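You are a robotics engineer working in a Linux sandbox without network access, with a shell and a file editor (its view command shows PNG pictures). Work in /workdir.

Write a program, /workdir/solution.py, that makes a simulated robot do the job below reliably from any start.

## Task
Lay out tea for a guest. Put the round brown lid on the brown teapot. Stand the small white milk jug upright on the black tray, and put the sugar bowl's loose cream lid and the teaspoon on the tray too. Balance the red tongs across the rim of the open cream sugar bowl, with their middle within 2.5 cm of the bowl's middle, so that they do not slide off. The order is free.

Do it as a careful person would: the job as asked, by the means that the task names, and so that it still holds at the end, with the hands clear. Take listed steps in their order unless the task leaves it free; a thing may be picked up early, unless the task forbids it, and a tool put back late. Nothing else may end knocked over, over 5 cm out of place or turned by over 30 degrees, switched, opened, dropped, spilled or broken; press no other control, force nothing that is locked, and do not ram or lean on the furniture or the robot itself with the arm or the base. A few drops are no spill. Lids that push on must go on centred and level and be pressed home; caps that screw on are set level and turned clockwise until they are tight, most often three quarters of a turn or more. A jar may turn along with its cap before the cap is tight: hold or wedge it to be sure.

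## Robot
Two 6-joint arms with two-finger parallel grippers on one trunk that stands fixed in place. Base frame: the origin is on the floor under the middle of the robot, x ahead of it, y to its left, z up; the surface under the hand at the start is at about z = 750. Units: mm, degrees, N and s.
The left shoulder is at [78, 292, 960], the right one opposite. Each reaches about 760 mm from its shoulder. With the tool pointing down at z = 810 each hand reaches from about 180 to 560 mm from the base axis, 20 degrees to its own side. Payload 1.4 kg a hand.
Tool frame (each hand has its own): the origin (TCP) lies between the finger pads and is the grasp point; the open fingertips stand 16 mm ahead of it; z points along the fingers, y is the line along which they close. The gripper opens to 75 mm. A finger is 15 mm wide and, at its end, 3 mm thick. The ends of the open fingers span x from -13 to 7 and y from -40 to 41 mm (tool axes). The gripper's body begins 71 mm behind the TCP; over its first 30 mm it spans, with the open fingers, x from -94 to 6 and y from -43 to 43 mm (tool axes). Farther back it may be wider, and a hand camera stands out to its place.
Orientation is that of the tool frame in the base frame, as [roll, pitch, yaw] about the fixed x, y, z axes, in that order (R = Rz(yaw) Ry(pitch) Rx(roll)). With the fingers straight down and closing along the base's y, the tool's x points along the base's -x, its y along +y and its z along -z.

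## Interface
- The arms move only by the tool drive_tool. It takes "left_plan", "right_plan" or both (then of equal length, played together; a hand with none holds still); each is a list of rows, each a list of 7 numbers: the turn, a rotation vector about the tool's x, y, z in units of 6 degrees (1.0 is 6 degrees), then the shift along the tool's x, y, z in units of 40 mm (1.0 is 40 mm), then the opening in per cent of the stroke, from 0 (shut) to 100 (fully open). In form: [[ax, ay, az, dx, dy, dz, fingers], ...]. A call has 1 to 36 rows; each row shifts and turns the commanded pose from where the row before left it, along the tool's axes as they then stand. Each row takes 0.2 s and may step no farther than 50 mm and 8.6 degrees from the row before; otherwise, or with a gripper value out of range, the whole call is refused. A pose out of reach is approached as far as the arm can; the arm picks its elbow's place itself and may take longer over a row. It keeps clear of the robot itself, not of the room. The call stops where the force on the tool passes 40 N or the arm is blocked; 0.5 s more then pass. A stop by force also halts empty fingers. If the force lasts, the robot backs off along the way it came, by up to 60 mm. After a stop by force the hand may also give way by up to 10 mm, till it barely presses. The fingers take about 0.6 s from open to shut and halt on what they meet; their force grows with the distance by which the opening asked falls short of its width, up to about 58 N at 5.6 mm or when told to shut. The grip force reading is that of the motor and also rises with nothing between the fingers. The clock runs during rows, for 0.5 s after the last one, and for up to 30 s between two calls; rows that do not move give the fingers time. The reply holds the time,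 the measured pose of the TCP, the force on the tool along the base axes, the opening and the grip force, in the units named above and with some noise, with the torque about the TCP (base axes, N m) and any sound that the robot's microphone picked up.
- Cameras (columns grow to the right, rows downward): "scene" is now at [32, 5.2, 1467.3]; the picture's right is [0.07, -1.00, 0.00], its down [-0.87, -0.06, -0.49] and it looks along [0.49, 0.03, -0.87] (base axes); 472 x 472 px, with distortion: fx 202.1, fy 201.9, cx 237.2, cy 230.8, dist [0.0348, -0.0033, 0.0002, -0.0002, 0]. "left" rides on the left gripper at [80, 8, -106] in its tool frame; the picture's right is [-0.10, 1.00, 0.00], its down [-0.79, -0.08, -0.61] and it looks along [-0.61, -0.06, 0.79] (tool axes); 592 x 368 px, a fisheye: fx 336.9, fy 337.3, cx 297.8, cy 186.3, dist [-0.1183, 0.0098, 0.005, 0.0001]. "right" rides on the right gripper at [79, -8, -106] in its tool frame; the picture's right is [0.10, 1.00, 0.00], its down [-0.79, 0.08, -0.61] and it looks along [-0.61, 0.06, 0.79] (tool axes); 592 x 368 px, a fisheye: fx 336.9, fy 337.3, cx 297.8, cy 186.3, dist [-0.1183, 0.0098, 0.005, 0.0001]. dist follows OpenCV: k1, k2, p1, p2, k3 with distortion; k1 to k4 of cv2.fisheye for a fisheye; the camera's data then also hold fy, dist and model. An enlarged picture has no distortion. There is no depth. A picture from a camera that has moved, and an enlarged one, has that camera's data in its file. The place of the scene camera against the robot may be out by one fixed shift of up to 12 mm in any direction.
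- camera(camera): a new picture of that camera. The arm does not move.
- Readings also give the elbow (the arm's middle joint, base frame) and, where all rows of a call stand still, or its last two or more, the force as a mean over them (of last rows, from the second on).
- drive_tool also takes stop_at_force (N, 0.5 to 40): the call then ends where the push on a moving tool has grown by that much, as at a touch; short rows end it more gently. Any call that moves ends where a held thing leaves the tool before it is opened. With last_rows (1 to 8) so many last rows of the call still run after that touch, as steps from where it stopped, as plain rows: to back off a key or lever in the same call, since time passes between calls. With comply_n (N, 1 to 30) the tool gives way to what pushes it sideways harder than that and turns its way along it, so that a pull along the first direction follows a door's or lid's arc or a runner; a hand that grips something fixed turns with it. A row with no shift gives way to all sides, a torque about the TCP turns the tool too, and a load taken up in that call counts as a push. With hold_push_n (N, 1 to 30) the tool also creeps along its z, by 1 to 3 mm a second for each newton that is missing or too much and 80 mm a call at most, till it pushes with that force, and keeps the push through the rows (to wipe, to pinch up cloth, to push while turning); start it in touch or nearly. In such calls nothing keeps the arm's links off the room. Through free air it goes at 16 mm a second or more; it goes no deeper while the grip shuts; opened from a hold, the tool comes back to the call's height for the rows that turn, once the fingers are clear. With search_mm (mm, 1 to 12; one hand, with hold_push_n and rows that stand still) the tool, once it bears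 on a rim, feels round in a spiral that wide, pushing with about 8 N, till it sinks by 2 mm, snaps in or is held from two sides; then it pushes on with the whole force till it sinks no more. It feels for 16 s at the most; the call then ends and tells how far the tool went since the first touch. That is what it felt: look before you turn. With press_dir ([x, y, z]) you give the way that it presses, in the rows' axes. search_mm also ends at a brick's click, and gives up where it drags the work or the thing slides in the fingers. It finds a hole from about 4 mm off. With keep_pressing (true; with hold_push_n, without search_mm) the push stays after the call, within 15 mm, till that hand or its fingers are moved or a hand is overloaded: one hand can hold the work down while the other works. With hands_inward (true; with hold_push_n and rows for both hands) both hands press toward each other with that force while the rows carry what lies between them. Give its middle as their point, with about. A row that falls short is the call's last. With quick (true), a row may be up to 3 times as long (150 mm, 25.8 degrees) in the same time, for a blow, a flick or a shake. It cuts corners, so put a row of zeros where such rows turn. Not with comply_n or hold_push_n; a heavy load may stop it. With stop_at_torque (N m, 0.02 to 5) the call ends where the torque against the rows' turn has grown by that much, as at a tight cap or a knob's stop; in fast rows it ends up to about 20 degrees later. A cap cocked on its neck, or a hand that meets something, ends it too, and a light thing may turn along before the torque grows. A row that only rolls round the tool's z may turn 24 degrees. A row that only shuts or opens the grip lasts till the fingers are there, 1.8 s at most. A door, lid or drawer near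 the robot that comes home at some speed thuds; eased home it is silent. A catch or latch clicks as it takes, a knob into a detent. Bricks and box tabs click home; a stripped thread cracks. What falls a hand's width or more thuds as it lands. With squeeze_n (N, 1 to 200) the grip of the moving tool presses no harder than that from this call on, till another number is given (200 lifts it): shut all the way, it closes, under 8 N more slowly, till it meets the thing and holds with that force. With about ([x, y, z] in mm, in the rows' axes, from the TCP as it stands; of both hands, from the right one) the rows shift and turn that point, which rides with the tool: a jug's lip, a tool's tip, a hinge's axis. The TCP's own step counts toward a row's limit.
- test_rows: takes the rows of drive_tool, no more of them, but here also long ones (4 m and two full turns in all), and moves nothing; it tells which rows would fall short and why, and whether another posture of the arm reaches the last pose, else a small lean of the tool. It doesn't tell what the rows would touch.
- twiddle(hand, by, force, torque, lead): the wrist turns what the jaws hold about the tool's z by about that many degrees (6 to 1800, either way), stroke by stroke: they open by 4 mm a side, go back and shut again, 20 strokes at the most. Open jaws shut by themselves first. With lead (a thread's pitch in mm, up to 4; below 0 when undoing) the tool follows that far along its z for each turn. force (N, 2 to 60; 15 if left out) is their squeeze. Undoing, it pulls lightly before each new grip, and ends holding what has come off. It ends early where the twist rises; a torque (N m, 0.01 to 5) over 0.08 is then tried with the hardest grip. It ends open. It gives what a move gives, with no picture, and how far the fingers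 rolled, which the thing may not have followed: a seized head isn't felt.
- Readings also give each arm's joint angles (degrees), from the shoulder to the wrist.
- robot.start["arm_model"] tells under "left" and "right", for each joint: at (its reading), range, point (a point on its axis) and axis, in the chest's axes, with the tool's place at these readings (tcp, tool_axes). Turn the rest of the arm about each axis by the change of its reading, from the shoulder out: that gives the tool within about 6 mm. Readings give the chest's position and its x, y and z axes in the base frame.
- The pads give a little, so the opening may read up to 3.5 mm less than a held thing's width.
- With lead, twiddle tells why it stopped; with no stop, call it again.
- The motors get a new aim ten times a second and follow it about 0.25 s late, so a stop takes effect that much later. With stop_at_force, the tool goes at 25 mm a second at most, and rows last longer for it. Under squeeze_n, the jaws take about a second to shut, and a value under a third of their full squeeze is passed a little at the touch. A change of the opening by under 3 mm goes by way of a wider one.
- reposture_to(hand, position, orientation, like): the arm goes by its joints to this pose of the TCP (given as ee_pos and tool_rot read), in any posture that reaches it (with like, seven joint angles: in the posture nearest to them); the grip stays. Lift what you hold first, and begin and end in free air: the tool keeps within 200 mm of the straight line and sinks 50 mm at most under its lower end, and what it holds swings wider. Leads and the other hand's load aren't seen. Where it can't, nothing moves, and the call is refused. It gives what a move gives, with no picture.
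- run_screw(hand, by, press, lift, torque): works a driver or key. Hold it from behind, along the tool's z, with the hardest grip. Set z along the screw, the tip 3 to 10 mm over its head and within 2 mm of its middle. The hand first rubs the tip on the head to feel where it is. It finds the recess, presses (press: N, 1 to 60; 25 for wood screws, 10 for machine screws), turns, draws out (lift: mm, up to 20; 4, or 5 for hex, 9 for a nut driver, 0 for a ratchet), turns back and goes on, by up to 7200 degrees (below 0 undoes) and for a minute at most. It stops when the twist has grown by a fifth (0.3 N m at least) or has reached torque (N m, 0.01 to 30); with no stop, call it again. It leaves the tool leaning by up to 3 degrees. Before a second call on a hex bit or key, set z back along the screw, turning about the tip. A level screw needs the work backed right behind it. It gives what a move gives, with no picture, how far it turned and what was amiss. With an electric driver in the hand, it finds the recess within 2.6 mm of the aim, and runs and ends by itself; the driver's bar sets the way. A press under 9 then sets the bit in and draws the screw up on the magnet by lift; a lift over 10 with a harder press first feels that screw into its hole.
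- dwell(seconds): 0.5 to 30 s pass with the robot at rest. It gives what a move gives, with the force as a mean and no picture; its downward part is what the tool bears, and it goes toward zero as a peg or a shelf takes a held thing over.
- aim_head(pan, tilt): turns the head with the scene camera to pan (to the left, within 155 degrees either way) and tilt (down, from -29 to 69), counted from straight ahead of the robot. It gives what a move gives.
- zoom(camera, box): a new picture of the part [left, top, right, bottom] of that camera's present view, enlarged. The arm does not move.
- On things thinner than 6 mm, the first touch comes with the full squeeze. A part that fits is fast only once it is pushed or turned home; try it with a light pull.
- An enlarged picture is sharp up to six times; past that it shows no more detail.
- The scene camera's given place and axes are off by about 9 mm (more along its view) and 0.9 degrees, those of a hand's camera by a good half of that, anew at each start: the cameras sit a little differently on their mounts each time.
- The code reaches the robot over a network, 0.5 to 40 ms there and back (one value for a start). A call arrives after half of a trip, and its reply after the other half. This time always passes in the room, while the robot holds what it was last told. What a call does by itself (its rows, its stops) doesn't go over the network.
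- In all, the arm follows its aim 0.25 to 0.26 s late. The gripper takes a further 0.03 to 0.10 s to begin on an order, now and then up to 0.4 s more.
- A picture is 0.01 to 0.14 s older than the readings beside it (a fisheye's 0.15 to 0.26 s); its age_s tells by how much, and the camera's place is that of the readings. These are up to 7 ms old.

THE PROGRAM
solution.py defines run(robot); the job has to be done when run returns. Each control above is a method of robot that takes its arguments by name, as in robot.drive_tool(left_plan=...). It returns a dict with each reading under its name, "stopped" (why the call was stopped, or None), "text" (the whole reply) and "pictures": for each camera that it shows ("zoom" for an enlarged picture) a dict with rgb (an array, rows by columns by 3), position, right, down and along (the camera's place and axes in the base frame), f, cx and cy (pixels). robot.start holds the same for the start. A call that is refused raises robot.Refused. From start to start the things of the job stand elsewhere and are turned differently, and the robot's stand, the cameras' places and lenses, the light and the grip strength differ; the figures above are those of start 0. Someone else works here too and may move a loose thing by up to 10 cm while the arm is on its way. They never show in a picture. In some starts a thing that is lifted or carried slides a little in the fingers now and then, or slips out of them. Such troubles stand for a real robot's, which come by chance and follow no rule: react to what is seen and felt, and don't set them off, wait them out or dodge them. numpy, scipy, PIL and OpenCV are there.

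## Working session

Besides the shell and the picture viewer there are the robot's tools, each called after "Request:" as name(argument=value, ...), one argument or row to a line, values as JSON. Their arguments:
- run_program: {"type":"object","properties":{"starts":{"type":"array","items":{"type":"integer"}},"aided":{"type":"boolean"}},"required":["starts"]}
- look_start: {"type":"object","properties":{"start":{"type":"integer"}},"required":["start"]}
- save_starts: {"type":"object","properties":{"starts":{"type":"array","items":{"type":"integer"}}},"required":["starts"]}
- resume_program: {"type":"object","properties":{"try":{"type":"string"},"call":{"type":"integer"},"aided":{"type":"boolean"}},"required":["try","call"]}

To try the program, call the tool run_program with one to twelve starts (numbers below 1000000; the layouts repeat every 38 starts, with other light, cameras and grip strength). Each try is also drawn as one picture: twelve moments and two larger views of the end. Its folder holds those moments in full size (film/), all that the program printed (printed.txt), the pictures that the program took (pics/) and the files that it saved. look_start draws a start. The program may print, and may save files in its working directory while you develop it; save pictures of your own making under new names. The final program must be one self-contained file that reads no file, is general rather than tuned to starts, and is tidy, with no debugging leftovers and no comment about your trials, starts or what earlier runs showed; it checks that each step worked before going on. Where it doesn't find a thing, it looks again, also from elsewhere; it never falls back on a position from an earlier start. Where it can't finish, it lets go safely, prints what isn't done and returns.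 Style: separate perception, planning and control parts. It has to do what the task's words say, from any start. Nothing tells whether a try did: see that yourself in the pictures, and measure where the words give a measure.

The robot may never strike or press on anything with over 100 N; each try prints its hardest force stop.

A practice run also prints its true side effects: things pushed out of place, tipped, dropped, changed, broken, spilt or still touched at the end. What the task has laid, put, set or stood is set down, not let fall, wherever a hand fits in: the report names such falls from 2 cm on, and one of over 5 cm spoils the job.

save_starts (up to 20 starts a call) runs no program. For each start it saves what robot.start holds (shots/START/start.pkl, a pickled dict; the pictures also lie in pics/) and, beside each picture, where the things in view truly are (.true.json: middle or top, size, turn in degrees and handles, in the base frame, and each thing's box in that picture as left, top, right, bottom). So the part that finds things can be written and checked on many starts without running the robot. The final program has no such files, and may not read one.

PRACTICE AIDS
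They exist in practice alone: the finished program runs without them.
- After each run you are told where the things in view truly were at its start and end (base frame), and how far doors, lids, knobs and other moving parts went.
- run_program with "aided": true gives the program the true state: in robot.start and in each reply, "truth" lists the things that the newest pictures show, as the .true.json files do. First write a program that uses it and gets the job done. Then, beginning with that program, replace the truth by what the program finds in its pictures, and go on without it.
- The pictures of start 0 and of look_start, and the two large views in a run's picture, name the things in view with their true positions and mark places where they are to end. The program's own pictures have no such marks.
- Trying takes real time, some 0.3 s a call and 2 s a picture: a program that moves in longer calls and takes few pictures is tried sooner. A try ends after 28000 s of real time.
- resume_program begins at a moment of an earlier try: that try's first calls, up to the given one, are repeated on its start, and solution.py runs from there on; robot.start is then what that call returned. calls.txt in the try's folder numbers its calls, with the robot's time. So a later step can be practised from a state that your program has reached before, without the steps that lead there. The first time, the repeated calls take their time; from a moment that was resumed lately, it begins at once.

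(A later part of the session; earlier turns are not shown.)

```bash
cd /workdir; cat parts/i_job.py
```

```text
# ======================================================================================
# The job
# ======================================================================================

# Pitch, swing and height of the looks that calibrate a hand; the second set is for when the first isn't enough.
CALIBRATION_LOOKS = (((15, -25, 945), (35, 0, 925), (20, 25, 935)), ((25, -10, 960), (10, 10, 930), (30, 30, 970)))
# Bearing, distance, swing and pitch of the looks with which a hand searches the desk.
SEARCH_LOOKS = ((25, 420, -55, 20), (10, 270, 0, -5), (-45, 270, 0, -5), (-45, 450, 55, 25), (-10, 480, 0, 25))
# Shifts along and across the line of sight with which the teapot's lid is tried, and how far it sinks from the rim.
LID_NUDGES = ((-1, 0), (-1, 0), (1.5, 0), (-3.5, 0), (4, 0), (-1, 2), (-1, -2))
LID_SINK = 6.5
MOST_MOVES, MOST_FAILURES, MOST_SEARCHES = 22, 7, 3
TASKS = {POT_LID: 'the lid is not on the teapot', BOWL_LID: "the sugar bowl's lid is not on the tray",
         SPOON: 'the teaspoon is not on the tray', JUG: 'the milk jug is not on the tray',
         TONGS: 'the tongs are not across the sugar bowl'}


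class Job:
    """Looks at the desk, moves one thing, and looks again, until all is laid out.

    A thing is `settled` once a hand has set it down and as long as the head sees it in its place.
    """

    def __init__(self, robot):
        self.robot = robot
        self.motors = Motors(robot)
        self.cameras = Cameras(robot, self.motors)
        self.arms = {hand: Arm(self.motors, hand) for hand in HANDS}
        self.things, self.bare = {}, np.zeros((0, 3))
        self.failed, self.empty_places, self.doubted = [], [], []
        self.settled = set()
        self.tongs_grasped = None
        self.searches = 0

    def work(self):
        self.motors.drive({hand: [PARKED[hand]] for hand in HANDS})
        self.robot.aim_head(pan=8, tilt=56)
        self.calibrate()
        self.survey()
        for _ in range(MOST_MOVES):
            move = choose_move(self.next_up(), self.things, self.bare, self.failed)
            if move is None and not self.may_search():
                break
            went_well = move is not None and self.carry_out(move)
            self.survey()
            if went_well and move.final and move.name not in self.settled:
                print('The %s did not stay in place.' % move.name)
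                self.failed.append(move)

    def unfinished(self):
        return [name for name in GOALS if name not in self.settled]

    def next_up(self):
        """The unfinished things that can be tried now; those that keep failing come last."""
        failures = Counter(move.name for move in self.failed)
        return [name for name in sorted(self.unfinished(), key=lambda name: failures[name] // 2)
                if {name, GOALS[name]} <= self.things.keys() and failures[name] < MOST_FAILURES]

    def missing(self):
        return SHAPES.keys() - self.things.keys()

    def may_search(self):
        return bool(self.missing()) and self.searches < MOST_SEARCHES

    # ---- Getting to know the desk ----

    def calibrate(self):
        for _ in range(3):
            plan = self.cameras.desk()
            things = {name: pose for name in RIMS if (pose := find_round(plan, name))}
            if len(things) >= 3:
                break
        if not things:
            raise Setback('none of the china is in sight')
        calibration, looks, hands = Calibration(plan, things), [], HANDS
        for styles in CALIBRATION_LOOKS:
            for hand in hands:
                own = []
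                for style in styles:
                    self.arms[hand].swing(look_pose(hand, self.cameras.mounts[hand], style, things))
                    own.append(self.cameras.raw_look(hand))
                self.arms[hand].swing(PARKED[hand])
                looks += own
                mount = find_mount([look.view for look in looks if look.hand == hand], self.cameras.mounts[hand])
                dbg('mount', mount and mount.p - self.cameras.mounts[hand].p)
                calibration.arms[hand].mount = mount or self.cameras.mounts[hand]
                for look in own:
                    hide_gripper(look.view, calibration.arms[hand].mount, FULL_GAP)
            agreed = calibration.solve(looks)
            dbg('calib', agreed, calibration.head, *[a.errors for a in calibration.arms.values()])
            hands = [hand for hand in HANDS
                     if agreed[hand] < 5 or calibration.arms[hand].mount is self.cameras.mounts[hand]]
            if not hands:
                break
        self.cameras.head = calibration.head
        for hand, arm in self.arms.items():
            arm.model = calibration.arms[hand]

    def read(self, plan):
        """The things in a plan view; a spoon that has long been missing is believed more readily."""
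        return read_desk(plan, self.things, self.empty_places, 0.72 - 0.07 * self.searches * (SPOON not in self.things))

    def survey(self):
        """Find all things afresh; one that may be hidden now keeps the place where it last was."""
        plan = self.cameras.desk()
        seen = self.read(plan)
        for name in (POT_LID, TONGS):
            if GOALS[name] in seen and name not in seen and is_done(name, self.things):
                del self.things[name]
        self.things.update(seen)
        self.bare = bare_places(plan)
        dbg('survey', len(seen), len(self.bare), {n: np.r_[p.p, bearing(p.R[:, 0])].round(1).tolist() for n, p in seen.items()})
        if self.may_search():
            self.searches += 1
            self.search()
        self.settled = {name for name in self.settled if is_done(name, self.things)}

    def search(self):
        """Look for missing things with the hands' cameras."""
        for hand, arm in self.arms.items():
            side = 1 if hand == 'left' else -1
            for angle, radius, swing, pitch in SEARCH_LOOKS:
                if missing := self.missing():
                    arm.swing(Pose(level(SHOULDERS[hand]) + radius * heading(side * angle) + 950 * UP,
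                                   pointing(side * (angle + swing), pitch)))
                    view = self.cameras.look(arm)
                    seen = self.read(plan_view([view], view.pose.p, *DESK_AREA))
                    dbg('search', missing, list(seen))
                    self.things.update({name: seen[name] for name in missing & seen.keys()})
            arm.swing(PARKED[hand])

    def refind(self, view, name, reach):
        """Measure a thing in a hand view."""
        found = locate(view, name, self.things, reach)
        if found is None:
            raise Setback('the hand camera does not find the %s' % name)
        self.things[name] = found
        return found

    # ---- Moving one thing ----

    def carry_out(self, move):
        """Make a move and take the hand out of the way. False if there was a setback."""
        arm, origin, went_well = self.arms[move.hand], self.things[move.name], True
        dbg('MOVE', move.name, move.hand, move.cost, move.final, np.degrees(np.arcsin(-move.grasp.R[2, 0])), move.grasp.p, move.goal.p)
        try:
            if self.take(arm, move):
                self.put(arm, move.seats)
        except Setback as why:
            print('Moving the %s: %s.' % (move.name, why))
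            dbg('SETBACK', why)
            self.failed.append(move)
            self.recover(arm, origin)
            went_well = False
        arm.withdraw(self.things)
        return went_well

    def take(self, arm, move):
        """Grasp and lift a thing. False if a close look shows that there is no need to."""
        name, planned = move.name, self.things[move.name]
        self.motors.opening[arm.hand] = GRIPS[name].gap
        lookout = first_look_pose(name, arm.hand, move.grasp, self.things)
        arm.travel(lookout, self.things)
        arm.approach(lookout, 5, 15)
        try:
            pose = self.refind(self.cameras.look(arm), name, 20)
        except Setback:
            self.empty_places.append(planned.p)
            self.things.pop(name)
            raise
        arm.approach(moved_along(move.grasp, name, planned, pose).shifted((36 if name == JUG else 20) * UP), 3, 10)
        view = self.cameras.look(arm)
        if name == POT_LID and is_done(name, self.things) and lid_is_seated(view, self.things[TEAPOT]):
            self.settled.add(name)
            return False
        pose = self.refind(view, name, 8)
        grasp = moved_along(move.grasp, name, planned, pose)
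        if name == SPOON:
            pose = pose.shifted(arm.creep(grasp, deepest=18 if lies_flat(pose) else 6) * UP)
            arm.relax()
        else:
            arm.approach(grasp, 1.5, 5)
        dbg('pad at', arm.where().local(pose.apply(GRIPS[name].point)), pose.p[2])
        arm.grasp(name, pose)
        if name == TONGS:
            self.tongs_grasped = in_tool_axes(self.cameras.look(arm), arm), arm.held
        arm.rise(LIFT)
        self.watch_load(arm)
        return True

    def watch_load(self, arm):
        """Look whether the thing is still in the hand and how it sits there. Returns the view."""
        view = self.cameras.look(arm)
        arm.check_load()
        if arm.load == TONGS:
            arm.held = tongs_in_hand(in_tool_axes(view, arm), *self.tongs_grasped)
        elif arm.load in RIMS:
            arm.held = round_in_hand(in_tool_axes(view, arm), arm.load, arm.held)
        return view

    def carry(self, arm, seats):
        """Bring the held thing upright over one of the seats. Returns its pose on that seat and the view of it."""
        for _ in range(3):
            held = arm.held
            carry = plan_carry(arm.load, arm.hand, arm.where(), held, seats, self.things)
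            if carry is None:
                raise Setback('there is no way to carry it')
            _, goal, way = carry
            dbg('carry', carry[0], goal.p, max(p.p[2] for p in way) - way[0].p[2])
            arm.follow(way[1:], 25)
            view = self.watch_load(arm)
            if support_of(arm.load, goal.p[2]) == BOWL and arm.held.angle_to(self.tongs_grasped[1]) > 7:
                raise Setback('they have slid in the fingers')
            if held.angle_to(arm.held) < 7:
                break
        return goal, view

    def put(self, arm, seats):
        """Carry the held thing to one of the seats, set it down and let go."""
        name = arm.load
        goal, view = self.carry(arm, seats)
        on_teapot = support_of(name, goal.p[2]) == TEAPOT
        if on_teapot:
            goal = self.seat_lid(arm, goal)
        else:
            goal = self.aim_at_seat(arm, goal, view)
            above = arm.creep(goal @ arm.held.inverse())
            dbg('  touch', above)
            if above > 15:
                raise Setback('something is in its place')
        arm.let_go()
        self.things[name] = goal
        if on_teapot:
            arm.rise(18)
        if not on_teapot or lid_is_seated(self.cameras.look(arm), self.things[TEAPOT]):
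            self.settled.add(name)
        arm.rise(HOVER - 18 * on_teapot)

    def aim_at_seat(self, arm, goal, view, reach=22):
        """The held thing's goal as it is now, from a view of what is to bear it."""
        name, tray = arm.load, self.things.get(TRAY)
        before = [(name, arm.where() @ arm.held)] if name in RIMS else []
        if support := support_of(name, goal.p[2]):
            old = self.things[support]
            if found := locate(view, support, self.things, reach, before):
                self.things[support] = found
                return goal.shifted(found.p - old.p)
            self.doubt(support)
        elif tray and on_tray(tray, goal.p):
            before += [(other, self.things[other]) for other in ({JUG, BOWL_LID} - {name}) & self.things.keys()]
            if not tray_is_at(view, tray, goal.p, before):
                self.doubt(TRAY)
        return goal

    def doubt(self, support):
        """Give up the move, unless the head has seen the support again at a place where a hand missed it before."""
        place = self.things[support].p
        if not any(span(place - other) < 15 for other in self.doubted):
            self.doubted.append(place)
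            raise Setback('the %s is not where it was' % support)

    def seat_lid(self, arm, goal):
        """Centre the lid over the teapot by sight and lower it till it has sunk into the opening.

        A lid that leans sinks with its near edge only; drawn back to that side, the rest of it clears the rim.
        """
        reach = 22
        for along, across in LID_NUDGES:
            for _ in range(3):
                arm.approach((goal @ arm.held.inverse()).shifted((LID_SINK + 12) * UP), 2.5, 8)
                expected, goal, reach = goal, self.aim_at_seat(arm, goal, self.watch_load(arm), reach), 8
                if np.linalg.norm(goal.p - expected.p) < 6:
                    break
            tool = arm.where()
            outward = unit(np.cross(tool.R[:, 1], UP))
            shift = (along + grazing_error(tool)) * outward + across * np.cross(UP, outward)
            on_rim = (goal @ arm.held.inverse()).shifted(shift + LID_SINK * UP)
            arm.approach(on_rim.shifted(6 * UP), 1, 4)
            above = arm.creep(on_rim, 3.0)
            dbg('  lid above', above)
            if above < -LID_SINK / 2:
                if not lies_flat(goal):
                    arm.slide(-7 * outward)
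                return goal
        raise Setback('it does not sink into the opening')

    def recover(self, arm, origin):
        """Set a held thing back where it came from, or else down where it is, and clear the hand."""
        with suppress(Setback):
            if arm.load:
                arm.rise(12)
                self.put(arm, Seats(origin.p[None], np.zeros(1)))
                return
        self.set_down(arm)
        arm.rise(HOVER)

    def set_down(self, arm):
        with suppress(Setback):
            if arm.load:
                arm.creep(arm.where().shifted((DESK - (arm.where() @ arm.held).p[2]) * UP))
                arm.let_go()


def run(robot):
    job = Job(robot)
    try:
        job.work()
    except Exception as why:  # Whatever the reason, nothing may be left in a hand.
        print('Stopped: %s.' % why)
        for arm in job.arms.values():
            with suppress(robot.Refused):
                job.set_down(arm)
                arm.withdraw(job.things)
    unfinished = job.unfinished()
    print('Not done: %s.' % '; '.join(TASKS[name] for name in unfinished) if unfinished else 'Tea is laid out.')
```

```bash
cd /workdir; cat parts/h_control.py
```

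```text
# ======================================================================================
# Control
# ======================================================================================

class Setback(Exception):
    """A step did not go as planned; the desk is to be looked at afresh."""


class Motors:
    """Turns paths into drive rows and keeps track of what each hand was last told; poses are motor readings."""

    def __init__(self, robot):
        self.robot = robot
        self.state = robot.start
        self.aim = {hand: self.reading(hand) for hand in HANDS}
        self.opening = dict.fromkeys(HANDS, FULL_GAP)

    def reading(self, hand):
        R = Rotation.from_euler('xyz', self.state[hand + '_tool_rot'], degrees=True).as_matrix()
        return Pose(vec(*self.state[hand + '_ee_pos']), R)

    def gap(self, hand):
        return self.state[hand + '_finger_gap']

    def give(self, hand):
        """How far the hand is from its command."""
        return self.reading(hand).p - self.aim[hand].p

    def row(self, change, opening):
        return [*(rotvec_of(change.R) / 6).tolist(), *(change.p / 40).tolist(), 100 * min(opening / FULL_GAP, 1.0)]

    def rows(self, hand, path, step):
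        rows, now = [], self.aim[hand]
        for goal in path:
            count = max(np.linalg.norm(goal.p - now.p) / step, now.angle_to(goal) / min(7.5, step / 3), 1)
            for left in range(int(np.ceil(count)), 0, -1):
                after = now.toward(goal, 1 / left)
                rows.append(self.row(now.inverse() @ after, self.opening[hand]))
                now = after
        return rows

    def drive(self, paths, step=40.0, **options):
        """Move hands through poses, at most `step` mm a row. True if nothing cut the move short."""
        plans = {hand: self.rows(hand, path, step) for hand, path in paths.items()}
        length = max(map(len, plans.values()))
        for hand, rows in plans.items():
            rows += [self.row(STILL, self.opening[hand])] * (length - len(rows))
        for first in range(0, length, 36):
            self.state = self.robot.drive_tool(**{hand + '_plan': rows[first:first + 36]
                                                  for hand, rows in plans.items()}, **options)
            if self.state['stopped'] or 'short by' in self.state['text']:
                dbg('      stop:', self.state['stopped'] or self.state['text'][self.state['text'].index('short by') - 100:][:250])
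                self.aim.update({hand: self.reading(hand) for hand in paths})
                return False
        self.aim.update({hand: path[-1] for hand, path in paths.items()})
        return True

    def shut(self, hand, force):
        self.opening[hand] = 0.0
        self.drive({hand: [self.aim[hand]]}, squeeze_n=force)

    def open(self, hand, gap):
        """Open the fingers gently, so that a springy thing doesn't jump."""
        gaps = np.r_[np.linspace(self.gap(hand) + 4, gap, 5), gap]
        self.opening[hand] = gap
        self.state = self.robot.drive_tool(**{hand + '_plan': [self.row(STILL, float(g)) for g in gaps]})

    def wait(self):
        self.state = self.robot.dwell(seconds=0.5)


# How far friction alone may hold a sinking hand above its command.
FREE_GIVE = 12.0
PARKED = {'left': Pose(vec(220, 480, 1000), pointing(45, 0)), 'right': Pose(vec(220, -480, 1000), pointing(-45, 0))}


class Arm:
    """One arm, moved in true coordinates. `load` names the thing it holds, and `held` is its pose in tool axes."""

    def __init__(self, motors, hand):
        self.motors, self.hand = motors, hand
        self.model = ArmModel(hand)
        self.load = self.held = None

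    def where(self):
        return self.model.true(self.motors.reading(self.hand))

    def drive(self, path, step, **options):
        whole = self.motors.drive({self.hand: path}, step, **options)
        self.check_load()
        return whole

    def check_load(self):
        if self.load:
            name, (least, most) = self.load, GRIPS[self.load].held
            if not least < self.motors.gap(self.hand) < most:
                self.load = None
                raise Setback('the fingers do not hold the %s' % name)

    def follow(self, path, step):
        """Move through poses, allowing for as much sag as the arm has now."""
        sag = max(-self.motors.give(self.hand)[2], 0) * bool(self.load)
        if not self.drive([self.model.reading_for(pose).shifted(sag * UP) for pose in path], step):
            raise Setback('the %s arm was stopped' % self.hand)

    def swing(self, reading):
        """Go round the shoulder to a pose, high above the things."""
        p, R = sweep(self.hand, self.motors.aim[self.hand], reading, 0, 7)
        self.drive([Pose(*pose) for pose in zip(p[1:], R[1:])], 40)

    def travel(self, goal, things):
        """Move the empty hand to a place over a pose; where its reach allows, higher than anything may stand."""
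        for solids in (np.r_[obstacles(things), ANYWHERE], obstacles(things)):
            if way := route(self.hand, self.where(), goal, hand_points(FULL_GAP), solids, 35):
                return self.follow(way[1][:-1:2], 45)
        raise Setback('there is no way for the %s hand' % self.hand)

    def withdraw(self, things):
        try:
            self.travel(self.model.true(PARKED[self.hand]), things)
        except Setback:
            now = self.motors.reading(self.hand)
            inward = unit(level(SHOULDERS[self.hand] - now.p))
            self.drive([now.shifted(max(950 - now.p[2], 0) * (UP + 0.4 * inward))], 20)
            self.swing(PARKED[self.hand])

    def nudge(self, want, down, gain=0.7):
        """One small step down that also steers towards a reading. Returns how far the hand sank."""
        now, aim = self.motors.reading(self.hand), self.motors.aim[self.hand]
        dbg('    nudge', want.p - now.p, now.p - aim.p, down, self.motors.state[self.hand + '_wrist_force'])
        twist = turn(0.7 * gain * rotvec_of(want.R @ now.R.T))
        step = Pose(aim.p + gain * level(want.p - now.p) - down * UP, twist @ aim.R)
        if span(aim.p - now.p) > 25 or not self.drive([step], 15):
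            raise Setback('the %s hand met something' % self.hand)
        return now.p[2] - self.motors.reading(self.hand).p[2]

    def approach(self, goal, tolerance, step):
        """Get over a pose and to its height in small steps, making up for the joints' give as it shows.

        The joints are soft, so a touch shows as the hand falling behind its command.
        """
        want, behind = self.model.reading_for(goal), -6.0
        for _ in range(30):
            miss = self.motors.reading(self.hand).p - want.p
            stuck = behind > 11 and self.motors.give(self.hand)[2] > FREE_GIVE
            if stuck or (span(miss) < tolerance and -3 < miss[2] < 1.5 * tolerance):
                break
            down = np.clip(0.8 * miss[2], -step, step * (span(miss) < 2 * tolerance + 1))
            sunk = self.nudge(want, down)
            behind = 0.0 if sunk > down / 2 > 1 else behind + down - sunk
        if np.linalg.norm(self.motors.reading(self.hand).p - want.p) > 2 * tolerance + 5:
            raise Setback('the %s hand could not get there' % self.hand)

    def creep(self, goal, step=4.0, deepest=18.0):
        """Lower the hand, steered over a pose, till it bears lightly on something. Returns its height over the pose.

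        Friction too holds the hand back for a moment, so it has to fall further behind where no touch is expected.
        """
        want, behind = self.model.reading_for(goal), -6.0
        for _ in range(40):
            above, give = self.motors.reading(self.hand).p[2] - want.p[2], self.motors.give(self.hand)
            touches = behind > 4 if above < 5 else behind > 9 and give[2] > FREE_GIVE
            if touches or span(give) > 16 or above < -deepest:
                break
            sunk = self.nudge(want, step, 0.7 * (behind < 4))
            behind = 0.0 if sunk > step / 2 else behind + step - sunk
        return self.where().p[2] - goal.p[2]

    def relax(self):
        """Stop pressing, without moving."""
        now, aim = self.motors.reading(self.hand), self.motors.aim[self.hand]
        self.drive([Pose(vec(*now.p[:2], max(aim.p[2], now.p[2])), aim.R)], 15)

    def slide(self, by):
        """Shift the hand sideways as far as that takes no force to speak of."""
        self.relax()
        want = self.motors.reading(self.hand).shifted(by)
        for _ in range(4):
            self.nudge(want, 0)

    def rise(self, by):
        """Go straight up: steered at first, while the joints' friction turns round and things are still near."""
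        goal = self.where().shifted(by * UP)
        with suppress(Setback):
            self.approach(self.where().shifted(min(by, 24) * UP), 4, 7)
        self.drive([self.motors.aim[self.hand].shifted(max(goal.p[2] - self.where().p[2], 0) * UP)], 15)

    def grasp(self, name, pose):
        self.held = gripped(name, self.where(), pose)
        self.motors.shut(self.hand, 30)
        dbg('gap', self.motors.gap(self.hand))
        self.load = name
        self.check_load()

    def let_go(self):
        self.relax()
        gap, self.load = GRIPS[self.load].gap, None
        self.motors.open(self.hand, gap)


# Middles and half widths of the enlarged pictures that cover the desk.
TILES = [(310, y, 215) for y in (-390, -90, 210, 510)] + [(640, y, 225) for y in (-300, 0, 280, 540)]
DESK_AREA = (178, 900), (-560, 720)


class Cameras:
    """Takes pictures and turns them into views from where the cameras truly are."""

    def __init__(self, robot, motors):
        self.robot, self.motors = robot, motors
        self.head = np.zeros(6)
        self.mounts = {hand: motors.reading(hand).inverse() @ View(robot.start['pictures'][hand]).pose
                       for hand in HANDS}

    def desk(self):
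        """A plan view of the whole desk from the head."""
        whole = View(self.robot.camera(camera='scene')['pictures']['scene'])
        views, size = [whole], vec(*whole.rgb.shape[1::-1])
        for x, y, half in TILES:
            half *= whole.focal[0] / np.linalg.norm(vec(x, y, DESK) - whole.pose.p)
            middle = np.clip(whole.project(vec(x, y, DESK)), half + 1, size - half - 1)
            box = np.r_[middle - half, middle + half].tolist()
            views.append(View(self.robot.zoom(camera='scene', box=box)['pictures']['zoom']))
            match_exposure(views[-1], whole)
        camera = corrected(whole.pose, self.head)
        return plan_view([view.seen_from(camera) for view in views], camera.p, *DESK_AREA)

    def raw_look(self, hand):
        self.motors.wait()
        return Look(hand, self.motors.reading(hand), View(self.robot.camera(camera=hand)['pictures'][hand]))

    def look(self, arm):
        look = self.raw_look(arm.hand)
        hide_gripper(look.view, arm.model.mount, self.motors.gap(arm.hand))
        return look.view.seen_from(arm.model.camera(look.reading))


def in_tool_axes(view, arm):
    return view.seen_from(arm.where().inverse() @ view.pose)
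```

```bash
cd /workdir; cat parts/a_head.py parts/a_kin.py parts/a_models.py; cat build.sh release.sh
```

```text
"""Lay out tea for a guest with a two-armed robot.

The head camera finds the things on the desk, and the hand cameras guide each grasp and each setting down.
The parts of this file are geometry, models, perception, calibration, planning, control and the job itself.
Lengths are in mm and angles in degrees, in the robot's base frame unless stated.
"""
import copy
from collections import Counter
from contextlib import suppress
from dataclasses import dataclass, field, replace

import cv2
import numpy as np
from scipy.interpolate import CubicSpline
from scipy.spatial.transform import Rotation

# ======================================================================================
# Geometry
# ======================================================================================

HANDS = ('left', 'right')
DESK = 750.0
UP = np.array([0.0, 0.0, 1.0])


def vec(*values):
    return np.array(values, float)


def turn(rotvec):
    """Rotation matrix of a rotation vector in degrees."""
    return cv2.Rodrigues(np.radians(np.asarray(rotvec, float)))[0]


def rotvec_of(matrix):
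    return np.degrees(Rotation.from_matrix(matrix).as_rotvec())


def yawed(angle):
    return turn([0.0, 0.0, angle])


def heading(angle):
    """Level unit vector(s) at the given yaw."""
    a = np.radians(angle)
    return np.stack([np.cos(a), np.sin(a), 0 * a], -1)


def bearing(v):
    return np.degrees(np.arctan2(v[..., 1], v[..., 0]))


def wrap(angle):
    return (angle + 180.0) % 360.0 - 180.0


def level(v):
    return np.asarray(v, float) * [1.0, 1.0, 0.0]


def span(v):
    """Level length of vector(s)."""
    return np.hypot(v[..., 0], v[..., 1])


def unit(v):
    return v / (np.linalg.norm(v, axis=-1, keepdims=True) + 1e-9)


def ramp(x, zero, one):
    """0 at `zero`, 1 at `one`, straight between them and flat beyond."""
    return np.clip((x - zero) / (one - zero), 0.0, 1.0)


def line(a, b, count):
    return np.linspace(vec(*a), vec(*b), count)


def combinations(*axes):
    """Every combination of values, as one flat array for each axis."""
    return [a.ravel().astype(float) for a in np.meshgrid(*axes)]


def block(xs, ys, zs):
    """The points of a grid."""
    return np.stack(combinations(xs, ys, zs), -1)


def pointing(yaw, pitch):
    """Tool axes with the fingers `pitch` off straight down towards `yaw`, closing level."""
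    yaw, pitch = np.broadcast_arrays(np.radians(yaw), np.radians(pitch))
    cy, sy, cp, sp = np.cos(yaw), np.sin(yaw), np.cos(pitch), np.sin(pitch)
    return np.stack([np.stack([-cp * cy, -cp * sy, -sp], -1),
                     np.stack([-sy, cy, 0 * cy], -1),
                     np.stack([sp * cy, sp * sy, -cp], -1)], -1)


@dataclass
class Pose:
    """A place `p` and axes `R` (as columns)."""
    p: np.ndarray
    R: np.ndarray

    def __matmul__(self, other):
        return Pose(self.p + self.R @ other.p, self.R @ other.R)

    def inverse(self):
        return Pose(-self.R.T @ self.p, self.R.T)

    def apply(self, points):
        return np.asarray(points) @ self.R.T + self.p

    def local(self, points):
        return (np.asarray(points) - self.p) @ self.R

    def shifted(self, by):
        return Pose(self.p + by, self.R)

    def spun(self, angle):
        """The pose turned about the vertical through its own place."""
        return Pose(self.p, yawed(angle) @ self.R)

    def angle_to(self, other):
        return np.linalg.norm(rotvec_of(self.R.T @ other.R))

    def toward(self, other, share):
        return Pose(self.p + share * (other.p - self.p), turn(share * rotvec_of(other.R @ self.R.T)) @ self.R)


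STILL = Pose(np.zeros(3), np.eye(3))
ROUND = heading(np.arange(0.0, 360.0, 5.0))


def standing(x, y, z=DESK, yaw=0.0):
    return Pose(vec(x, y, z), yawed(yaw))


# ---- The arms: joints are base, shoulder, elbow, wrist pitch, wrist side and roll ----

SHOULDERS = {'left': vec(60, 300, 960), 'right': vec(60, -300, 960)}
SHOULDER_OUT, UPPER_ARM, FOREARM, WRIST_LINK = 20.0, 264.0, vec(245, 60), 74.0
WRIST_TO_TCP = vec(44, 0, 166.3)


def joints_for(hand, p, R):
    """Joint angles for TCP places and axes (any number), and by how many mm the arm could stretch further."""
    wrist = p - R @ WRIST_TO_TCP - SHOULDERS[hand]
    base = bearing(wrist)
    out, z = heading(base), R[..., 2]
    pitch = np.arctan2((z * out).sum(-1), -z[..., 2])
    side = np.arcsin(np.clip((z * heading(base + 90)).sum(-1), -1, 1))
    ahead = np.cos(pitch)[..., None] * out + np.sin(pitch)[..., None] * UP
    roll = np.arctan2(-(R[..., 1] * ahead).sum(-1), -(R[..., 0] * ahead).sum(-1))
    r, h = span(wrist) - SHOULDER_OUT - WRIST_LINK * np.sin(pitch), wrist[..., 2] + WRIST_LINK * np.cos(pitch)
    a, b, d = UPPER_ARM, np.hypot(*FOREARM), np.hypot(r, h)
    bend = np.arccos(np.clip((d * d - a * a - b * b) / (2 * a * b), -1, 1))
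    shoulder = np.arctan2(r, h) - np.arctan2(b * np.sin(bend), a + b * np.cos(bend))
    elbow = bend + np.arctan2(FOREARM[1], FOREARM[0])
    angles = [np.radians(base), shoulder, elbow, np.pi - pitch - shoulder - elbow, side, roll]
    return np.degrees(np.stack(angles, -1)), a + b - d


def pose_at(hand, joints):
    """The TCP's pose at the given joint angles."""
    base, shoulder, elbow, wrist, side, roll = joints
    slants = np.radians(np.cumsum([90, shoulder - 90, elbow, -90, 90 + wrist]))
    lengths = vec(SHOULDER_OUT, UPPER_ARM, *FOREARM, WRIST_LINK)
    R = pointing(base, 180 - shoulder - elbow - wrist) @ turn([-side, 0, 0]) @ turn([0, 0, -roll])
    return Pose(SHOULDERS[hand] + lengths @ np.sin(slants) * heading(base) + lengths @ np.cos(slants) * UP
                + R @ WRIST_TO_TCP, R)


# ======================================================================================
# Models of the things and of the gripper
# ======================================================================================

TEAPOT, POT_LID, JUG, BOWL_LID, BOWL, TONGS, SPOON, TRAY = (
    'teapot', 'teapot lid', 'milk jug', 'sugar bowl lid', 'sugar bowl', 'tongs', 'teaspoon', 'tray')
LIDS = (POT_LID, BOWL_LID)
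TRAY_HALF = vec(161, 112)
TRAY_FLOOR, TRAY_RIM = DESK + 5, DESK + 22
TONGS_MIDDLE = vec(1, 4, 0)
# How high the teapot bears its lid, and the sugar bowl the tongs.
POT_LID_SEAT, TONGS_SEAT = 84.0, 59.0


@dataclass(frozen=True)
class Ring:
    """The outer (side 1) or inner (side -1) outline of a ring-shaped bead; `layer` is higher inside it."""
    radius: float
    tube: float
    height: float
    side: int = 1
    layer: str = 'light'


RIMS = {
    POT_LID: (Ring(33.9, 2.5, 7.8, 1, 'red'),),
    BOWL_LID: (Ring(36.8, 2.3, 7.9),),
    TEAPOT: (Ring(33.7, 1.4, 89.3, -1, 'dark'),),
    BOWL: (Ring(37.2, 1.7, 63.3, -1, 'dark'), Ring(37.0, 1.7, 63.3)),
    JUG: (Ring(29.8, 1.4, 98.6, -1, 'dark'), Ring(29.3, 1.4, 98.6)),
}
# The lids' knobs, the teapot lid's skirt and the jug's foot.
BEADS = {
    POT_LID: (Ring(3.3, 6.0, 34.0), Ring(29.6, 1.0, 0.3)),
    BOWL_LID: (Ring(3.8, 5.7, 30.3),),
    JUG: (Ring(28.0, 3.0, 3.0),),
}
# Heights and radii of each round thing's flank.
FLANKS = {
    POT_LID: ((10.5, 13, 16, 18.5, 20), (34.6, 29.7, 23.4, 15, 7)),
    BOWL_LID: ((10, 12, 14, 16, 17), (38, 32, 24, 15, 7)),
    TEAPOT: ((5, 15, 27, 39, 51, 63, 73, 81, 85), (41.9, 48.3, 55.1, 58.3, 58.3, 55.4, 52, 47.3, 42.5)),
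    BOWL: ((8, 18, 28, 38, 48, 59), (35, 41.2, 44.4, 43.9, 41.4, 39.3)),
    JUG: ((8, 20, 32, 44, 56, 68, 80, 94), (31.5, 35, 37.5, 36.8, 34.2, 31.3, 29.6, 30)),
}


def lies_flat(pose):
    return pose.R[2, 2] > 0.997


def rim_centre(name, pose):
    return pose.apply(RIMS[name][0].height * UP)


def lid_on(teapot):
    return standing(*teapot.apply(POT_LID_SEAT * UP))


def on_tray(tray, points, margin=0.0):
    return bool(np.all(np.abs(tray.local(points)[..., :2]) < TRAY_HALF - 4 - margin))


def support_of(name, z):
    """The thing that bears another whose foot is at height z; None for the desk or the tray."""
    return {POT_LID: TEAPOT, TONGS: BOWL}.get(name) if z > DESK + 30 else None


# ---- Room taken up by the things ----

def post(radius, top):
    return (0, 0, 0, 0, radius, top)


# Each thing as upright solids: the ends (x, y) of a stroke, its radius and its top, in the thing's frame.
SHAPES = {
    TEAPOT: [post(59, 68), post(53, 81), post(47, 89), post(37, 94), (55, 0, 98, 0, 8, 89), (-55, 0, -101, 0, 11, 95)],
    POT_LID: [post(36.5, 12), post(26, 19), post(10, 40)],
    BOWL_LID: [post(39.5, 12), post(26, 16), post(10, 36)],
    JUG: [post(37.5, 55), post(33, 72), post(31, 100), (36, 0, 71, 0, 7, 89), (-28, 0, -33, 0, 7, 100)],
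    BOWL: [post(44.5, 50), post(40, 65)],
    TONGS: [(-86, 0, 77, 22, 8, 30), (-86, 0, 77, -22, 8, 30)],
    SPOON: [(-66, 0, 25, 0, 5, 13), (38, 0, 56, 0, 14, 14)],
    TRAY: [(-158, y, 158, y, 3, 22) for y in (-109, 109)] + [(x, -109, x, 109, 3, 22) for x in (-158, 158)],
}
JUG_HANDLE_AND_SPOUT = slice(3, 5)
ROBOT_BASE = np.array([(65, -460, 65, 460, 100, 905)], float)
# All the room in which a loose thing might stand.
ANYWHERE = np.array([(400, 0, 400, 0, 900, DESK + 85)])


def solids_of(name, pose, parts=slice(None)):
    shape = np.array(SHAPES[name], float)[parts]
    ends = [pose.apply(np.c_[shape[:, i:i + 2], 0 * shape[:, 0]])[:, :2] for i in (0, 2)]
    return np.c_[ends[0], ends[1], shape[:, 4], shape[:, 5] + pose.p[2]]


def obstacles(things, *left_out):
    solids = [solids_of(name, pose) for name, pose in things.items() if name not in left_out]
    return np.concatenate([ROBOT_BASE] + solids)


def beside_and_above(points, solids):
    """Level distance and height of points (..., n, 3) from each solid, as two (..., n, solids) arrays."""
    points, solids = points.astype(np.float32)[..., None], solids.astype(np.float32)
    x, y = points[..., 0, :] - solids[:, 0], points[..., 1, :] - solids[:, 1]
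    dx, dy = solids[:, 2] - solids[:, 0], solids[:, 3] - solids[:, 1]
    share = np.clip((x * dx + y * dy) / (dx * dx + dy * dy + 1e-6), 0, 1)
    return np.sqrt((x - share * dx) ** 2 + (y - share * dy) ** 2) - solids[:, 4], points[..., 2, :] - solids[:, 5]


def clearance(points, solids):
    return np.maximum(*beside_and_above(points, solids)).min((-1, -2))


def underside(name):
    """Points round the lower outline of a thing, in its own frame."""
    points = []
    for x0, y0, x1, y1, radius, _ in SHAPES[name]:
        stroke = line((x0, y0, 0), (x1, y1, 0), 1 + int(np.hypot(x1 - x0, y1 - y0) / 18))
        points.append((stroke[:, None] + radius * ROUND[::6 if len(stroke) == 1 else 18]).reshape(-1, 3))
    return np.concatenate(points)


# The spoon's lower outline from the end of its handle to the tip of its bowl.
SPOON_KEEL = np.r_[line((-68, 0, 0), (18, 0, 8), 29), line((21, 0, 7), (45, 0, 0), 9), line((48, 0, 0), (66, 0, 6), 7)]


def spoon_at_rest(pose, tray, balance):
    """How the spoon lies on desk, tray and the tray's rim, if its weight acts at x = `balance`."""
    inward = (TRAY_HALF - np.abs(tray.local(pose.apply(SPOON_KEEL))[:, :2])).min(1)
    lift = np.select([inward > 6, inward > 0], [TRAY_FLOOR, TRAY_RIM], DESK) - SPOON_KEEL[:, 2]
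    x = SPOON_KEEL[:, 0]
    back, front = x < balance, x > balance
    slopes = (lift[front] - lift[back, None]) / (x[front] - x[back, None])
    heights = lift[back, None] + slopes * (balance - x[back, None])
    slope = slopes.flat[heights.argmax()]
    R = yawed(bearing(pose.R[:, 0])) @ turn([0, -np.degrees(np.arctan(slope)), 0])
    return Pose(vec(*pose.p[:2], heights.max() - slope * balance), R)


# ---- The gripper, in tool axes ----

FULL_GAP = 75.0
PAD = vec(0, 0, 10)
FINGER_APEXES = np.array([(5.7, -39.3, 16.0), (5.7, 39.3, 16.0)])
# Sections of a finger: z, least and greatest x, and thickness.
FINGER = vec((16, -6, 6.5, 3), (0, -21, 6.5, 7.5), (-20, -40, 6.5, 13), (-40, -68, 6.5, 19), (-62, -94, 7, 26))


def finger_points(gap, sign):
    """Points along the edges of one finger, in tool axes."""
    z = np.r_[16:-63:-6.0]
    low, high, thick = (np.interp(-z, -FINGER[:, 0], FINGER[:, i]) for i in (1, 2, 3))
    return np.concatenate([np.c_[x, sign * (gap / 2 + y + 0 * z), z] for x in (low, high) for y in (0, thick)])


def hand_points(gap):
    """Points on the fingers, the gripper's body and its camera, in tool axes."""
    fingers = np.r_[finger_points(gap, -1)[::2], finger_points(gap, 1)[::2]]
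    return np.r_[fingers, block(np.linspace(-94, 6, 5), np.linspace(-45, 45, 5), [-70]),
                 block([-94, -44, 6], [-45, 45], [-100]), block([-76, -12], [-32, 32], [-135, -170]),
                 block([70, 88, 106], [-22, 0, 22], [-92, -128]), block([25, 48], [-15, 15], [-104])]
#!/bin/bash
# usage: build.sh [experiment file]
cd /workdir
cat parts/[a-y]_*.py $1 dev/rec.py > solution.py
python3 -m py_compile solution.py
#!/bin/bash
cd /workdir
cat parts/[a-y]_*.py | grep -v '^ *dbg(' > solution.py
python3 -m py_compile solution.py
```

```bash
cd /workdir; cat parts/g_plan.py
```

```text
# ======================================================================================
# Planning
# ======================================================================================

HOVER = 45.0
JOINT_RANGE = np.array([(-110, 110), (-88, 118), (14, 175), (-88, 88), (-88, 88), (-118, 118)], float)


@dataclass(frozen=True)
class Grip:
    """How to take a thing: the point between the pads, the opening to come with, and the width when held."""
    point: tuple
    gap: float
    held: tuple
    best_pitch: float
    across: bool = False
    skews: tuple = (0,)
    slides: tuple = (0,)


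GRIPS = {
    POT_LID: Grip((0, 0, 33), 50, (12, 22), 32),
    BOWL_LID: Grip((0, 0, 30), 50, (12, 22), 25),
    JUG: Grip((0, 0, 78), 75, (52, 68), 25),
    SPOON: Grip((-4, 0, 8), 36, (1, 11), 10, True, (-20, -10, 0, 10, 20), (-45, -30, -15, 0, 8)),
    TONGS: Grip((-2, 0, 14), 60, (8, 42), 10, True, (-8, 0, 8), (-55, -38, -20, -10, 0, 8)),
}


def placed(points, p, R):
    return np.einsum('...ij,nj->...ni', R, points) + p[..., None, :]


def strain(hand, p, R, reserve=5.0):
    """A cost that grows as poses near the limits of the arm, and is infinite within `reserve` mm or degrees of them."""
    joints, spare = joints_for(hand, p, R)
    margin = np.minimum(joints - JOINT_RANGE[:, 0], JOINT_RANGE[:, 1] - joints).min(-1)
    cost = 3 * ramp(spare, 22, 4) + 3 * ramp(margin, 18, 6) + (joints[..., 4] / 45) ** 2 + (joints[..., 5] / 90) ** 2
    return np.where(np.minimum(spare, margin) > reserve, cost, np.inf)


def crowding(gaps):
    return np.where(gaps > 3, 12 * ramp(gaps, 24, 3) ** 2, np.inf)


def reach_costs(hand, p, R):
    """The strain of coming straight down to each pose."""
    return np.maximum(strain(hand, p, R), strain(hand, p + HOVER * UP, R))


def hand_costs(name, p, R, support, things, load=np.zeros((0, 3))):
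    """The cost of the open hand's nearness to the desk and the things, with the points of its load."""
    body = hand_points(GRIPS[name].gap)
    upper = placed(body[body[:, 2] < -15], p, R)
    costs = crowding(clearance(placed(np.r_[body, load], p, R), obstacles(things, name, support)))
    costs += crowding(upper[:, body[body[:, 2] < -15, 2] < -30, 2].min(-1) - DESK)
    return costs + crowding(clearance(upper, solids_of(support, things[support]))) if support in things else costs


def grasps(name, things):
    """All ways to take a thing as (cost, hand, tool pose), cheapest first."""
    grip, pose, found = GRIPS[name], things[name], []
    own_yaw, support = bearing(pose.R[:, 0]), support_of(name, pose.p[2])
    for hand in HANDS:
        if grip.across:
            skew, pitch, along, flip = combinations(grip.skews, np.arange(-30, 61, 5), grip.slides, (0, 180))
            yaw, costs = own_yaw + flip + skew, (skew / 12) ** 2 + (along / 20) ** 2
        else:
            swing, pitch, along, costs = combinations(np.arange(-90, 91, 10), np.arange(10, 66, 5), [0], [0])
            yaw = bearing(pose.p - SHOULDERS[hand]) + swing
        R = pointing(yaw, pitch)
        p = pose.apply(grip.point + along[:, None] * [1, 0, 0]) - R @ PAD
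        costs = costs + ((pitch - grip.best_pitch) / 20) ** 2 + reach_costs(hand, p, R)
        if name == JUG:
            costs[np.abs(np.sin(np.radians(yaw - own_yaw))) > 0.8] = np.inf
        p, R, costs = (a[np.isfinite(costs)] for a in (p, R, costs))
        costs += hand_costs(name, p, R, support, things)
        if name == JUG:
            gaps = clearance(placed(hand_points(grip.held[1]), p, R), solids_of(JUG, pose, JUG_HANDLE_AND_SPOUT))
            costs += crowding(gaps + 2) / 2
        found += [(costs[i], hand, Pose(p[i], R[i])) for i in np.flatnonzero(np.isfinite(costs))]
    return sorted(found, key=lambda item: item[0])


def gripped(name, tool, pose):
    """Where a thing sits in the tool's axes once the fingers have centred it and turned a long one along them."""
    if GRIPS[name].across:
        pad, spin = tool.apply(PAD), yawed(wrap(2 * (bearing(tool.R[:, 1]) - 90 - bearing(pose.R[:, 0]))) / 2)
        pose = Pose(pad + spin @ (pose.p - pad), spin @ pose.R)
    held = tool.inverse() @ pose
    return held.shifted(vec(0, -held.apply(GRIPS[name].point)[1], 0))


def moved_along(grasp, name, old, new):
    """The same grasp for a thing that is at `new` instead of `old`."""
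    point, spin = GRIPS[name].point, yawed(bearing(new.R[:, 0]) - bearing(old.R[:, 0]))
    return Pose(new.apply(point) + spin @ (grasp.p - old.apply(point)), spin @ grasp.R)


@dataclass
class Seats:
    """Places where a point of a thing may be set down, what each costs, and how far the thing may lean back there."""
    places: np.ndarray
    costs: np.ndarray
    point: np.ndarray = field(default_factory=lambda: np.zeros(3))
    leans: np.ndarray = 0.0


GOALS = {POT_LID: TEAPOT, BOWL_LID: TRAY, SPOON: TRAY, JUG: TRAY, TONGS: BOWL}
TRAY_PLACES = {JUG: vec(25, -90, 0), BOWL_LID: vec(-30, 110, 0), SPOON: vec(0, 15, 0)}
HANDY_PLACE = vec(420, 0, DESK)
# A flatter hand reaches farther, so the lid may come to a far teapot with its near edge down.
LID_LEANS = vec(0, 9)


def final_seats(name, things):
    goal = things[GOALS[name]]
    if name == POT_LID:
        raised = RIMS[POT_LID][0].radius * np.sin(np.radians(LID_LEANS))
        return Seats(lid_on(goal).p + raised[:, None] * UP, 1.6 * LID_LEANS, leans=LID_LEANS)
    if name == TONGS:
        return Seats(goal.p[None] + TONGS_SEAT * UP, np.zeros(1), TONGS_MIDDLE)
    places = goal.apply(block(np.arange(-120, 121, 20), np.arange(-72, 73, 18), [TRAY_FLOOR - DESK]))
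    return Seats(places, (span(places - goal.p - TRAY_PLACES[name]) / 90) ** 2)


def handy_seats(bare):
    """Places on the bare desk, best where both hands reach with ease."""
    return Seats(bare, (span(bare - HANDY_PLACE) / 70) ** 2)


def placings(name, hand, held, seats, things):
    """Ways to set down a thing that sits at `held` in the tool's axes, as (cost, its pose), cheapest first."""
    places, upright = seats.places, held.R.T
    swings = np.arange(-90, 91, 10.0 if len(places) < 10 else 22.5)
    yaws = bearing(places - SHOULDERS[hand])[:, None] + swings
    angles = np.c_[yaws.ravel(), -np.repeat(seats.leans + np.zeros(len(places)), len(swings))]
    R = Rotation.from_euler('ZY', angles, degrees=True).as_matrix() @ yawed(90 - bearing(upright[:, 1])) @ upright
    p = np.repeat(places, len(swings), 0) - R @ held.apply(seats.point)
    costs = np.repeat(seats.costs, len(swings)) + reach_costs(hand, p, R)
    order = np.argsort(costs)[:min(250, np.isfinite(costs).sum())]
    p, R, costs = p[order], R[order], costs[order]
    costs += hand_costs(name, p, R, support_of(name, places[0, 2]), things, held.apply(underside(name)))
    return [(costs[i], Pose(p[i], R[i]) @ held) for i in np.argsort(costs) if np.isfinite(costs[i])]


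def sweep(hand, start, goal, bulge, count):
    """Poses from start to goal round the shoulder, bulging outward by so many mm; the wrist stays unwound."""
    ends = []
    for pose in (start, goal):
        arm, yaw = pose.p - SHOULDERS[hand], bearing(pose.R[:, 1]) - 90
        ends.append(np.r_[bearing(arm), span(arm), pose.p[2], wrap(yaw - bearing(arm))])
    share = np.linspace(0, 1, count)
    angle, radius, z, yaw = (ends[0] + share[:, None] * (ends[1] - ends[0])).T
    p = level(SHOULDERS[hand]) + (radius + bulge * np.sin(np.pi * share))[:, None] * heading(angle) + z[:, None] * UP
    first, last = (yawed(-end[0] - end[3]) @ pose.R for end, pose in zip(ends, (start, goal)))
    tilts = Rotation.from_rotvec(share[:, None] * rotvec_of(last @ first.T), degrees=True).as_matrix() @ first
    return p, Rotation.from_euler('z', (angle + yaw)[:, None], degrees=True).as_matrix() @ tilts


def route(hand, start, goal, body, solids, margin):
    """The lowest way between two poses that keeps `margin` above everything: (cost, poses), or None."""
    best = None
    for bulge in (0, -50, 50, -110, -180):
        p, R = sweep(hand, start, goal, bulge, 25)
        beside, above = beside_and_above(placed(body, p, R), solids)
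        leeway = np.minimum(span(p - start.p), span(p - goal.p))[:, None, None] / 2 + 4
        lift = np.where(beside < np.minimum(margin, leeway), margin - above, 0).max((1, 2)).clip(0)
        run = np.r_[0, np.cumsum(span(np.diff(p, axis=0)) + 2)]
        lift = (lift - np.maximum(np.abs(run - run[:, None]) - 15, 0)).max(1)
        p = p + lift[:, None] * UP
        cost = (run[-1] + np.trapezoid(lift, run) / 15) / 250
        new = slice(int(lift[0] < 10), None)
        if np.isfinite(strain(hand, p[new], R[new], 1.0)).all() and (best is None or cost < best[0]):
            best = cost, [Pose(*pose) for pose in zip(p, R)] + [goal]
    return best


@dataclass
class Move:
    """Take a thing with one hand at `grasp` and set it down on one of the seats."""
    cost: float
    name: str
    hand: str
    grasp: Pose
    seats: Seats
    goal: Pose
    final: bool = True


LIFT = 28.0


def plan_carry(name, hand, start, held, seats, things):
    """The cheapest way to bring a held thing over a seat: (cost, the thing's pose there, tool poses), or None."""
    body = np.r_[hand_points(GRIPS[name].held[1]), held.apply(underside(name))]
    for cost, goal in placings(name, hand, held, seats, things)[:4]:
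        if way := route(hand, start, (goal @ held.inverse()).shifted(LIFT * UP), body, obstacles(things, name), 20):
            return cost + way[0], goal, way[1]
    return None


def plan_move(name, seats, things, failed):
    """The cheapest move of a thing to one of the seats, or None; grasps like those of failed moves cost more."""
    def with_failures(cost, hand, grasp):
        return cost + 3 * sum(move.name == name and move.grasp.angle_to(grasp) < 12 for move in failed), hand, grasp

    best, tried = None, set()
    for cost, hand, grasp in sorted((with_failures(*item) for item in grasps(name, things)), key=lambda item: item[0]):
        held = gripped(name, grasp, things[name])
        kind = (hand, round(grasp.R[2, 2], 2)) + (() if name in LIDS else (round(held.R[1, 0] * 2), held.R[0, 0] > 0))
        if best and cost + 1.5 > best.cost:
            break
        if kind not in tried and (carry := plan_carry(name, hand, grasp.shifted(LIFT * UP), held, seats, things)):
            if not best or cost + carry[0] < best.cost:
                best = Move(cost + carry[0], name, hand, grasp, seats, carry[1])
        tried.add(kind)
    return best


def choose_move(todo, things, bare, failed):
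    """The first easy move, or else the easiest; a thing that can't well go straight to its goal is first put handy."""
    moves = []
    for name in todo:
        if move := plan_move(name, final_seats(name, things), things, failed):
            moves.append(move)
            if move.cost < 9:
                return move
    for name in todo:
        if move := len(bare) and plan_move(name, handy_seats(bare), things, failed):
            if then := plan_move(name, final_seats(name, things), {**things, name: move.goal}, failed):
                moves.append(replace(move, cost=max(move.cost, then.cost) + 3, final=False))
    return min(moves, key=lambda move: move.cost, default=None)


def is_done(name, things):
    """Whether a thing is where the job wants it."""
    if name not in things or GOALS[name] not in things:
        return False
    pose, goal = things[name], things[GOALS[name]]
    if GOALS[name] == TRAY:
        return on_tray(goal, pose.apply(underside(name) * (0.8 if name == SPOON else 0.6)))
    middle = pose.apply(TONGS_MIDDLE) if name == TONGS else pose.p
    return bool(support_of(name, pose.p[2])) and span(middle - goal.p) < 16


def first_look_pose(name, hand, grasp, things):
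    """A pose over a grasp from which to check the thing; a little farther back where there is room, to see more."""
    over = grasp.shifted((HOVER + 10 * (name == JUG)) * UP)
    back = over.shifted(-30 * ramp(grasp.R[2, 0], -0.3, -0.6) * unit(level(grasp.R[:, 2])))
    room = clearance(back.apply(hand_points(GRIPS[name].gap)), obstacles(things)) > 22
    return back if room and np.isfinite(strain(hand, back.p, back.R)) else over


def look_pose(hand, mount, style, things):
    """The pose of a style (pitch, swing, height) from which a hand's camera has most rims in clear view."""
    pitch, swing, z = style
    rims = np.array([rim_centre(name, pose) for name, pose in things.items()])
    best = None
    for angle in np.arange(-45, 56, 5.0) * (1 if hand == 'right' else -1):
        for radius in range(300, 561, 20):
            pose = Pose(level(SHOULDERS[hand]) + radius * heading(angle) + z * UP, pointing(angle + swing, pitch))
            seen = (pose @ mount).local(rims)
            distance = np.linalg.norm(seen, axis=1)
            u, v = np.degrees(np.arctan2(seen[:, :2].T, seen[:, 2]))
            clear = np.maximum(ramp(v, 2, -6), ramp(np.abs(u), 14, 6) * ramp(v, 20, 12))
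            score = (clear * ramp(v, -32, -22) * ramp(np.abs(u), 52, 40) * ramp(distance, 600, 300)).sum()
            score -= 0.2 * strain(hand, pose.p, pose.R)
            if best is None or score > best[0]:
                best = score, pose
    return best[1]
```

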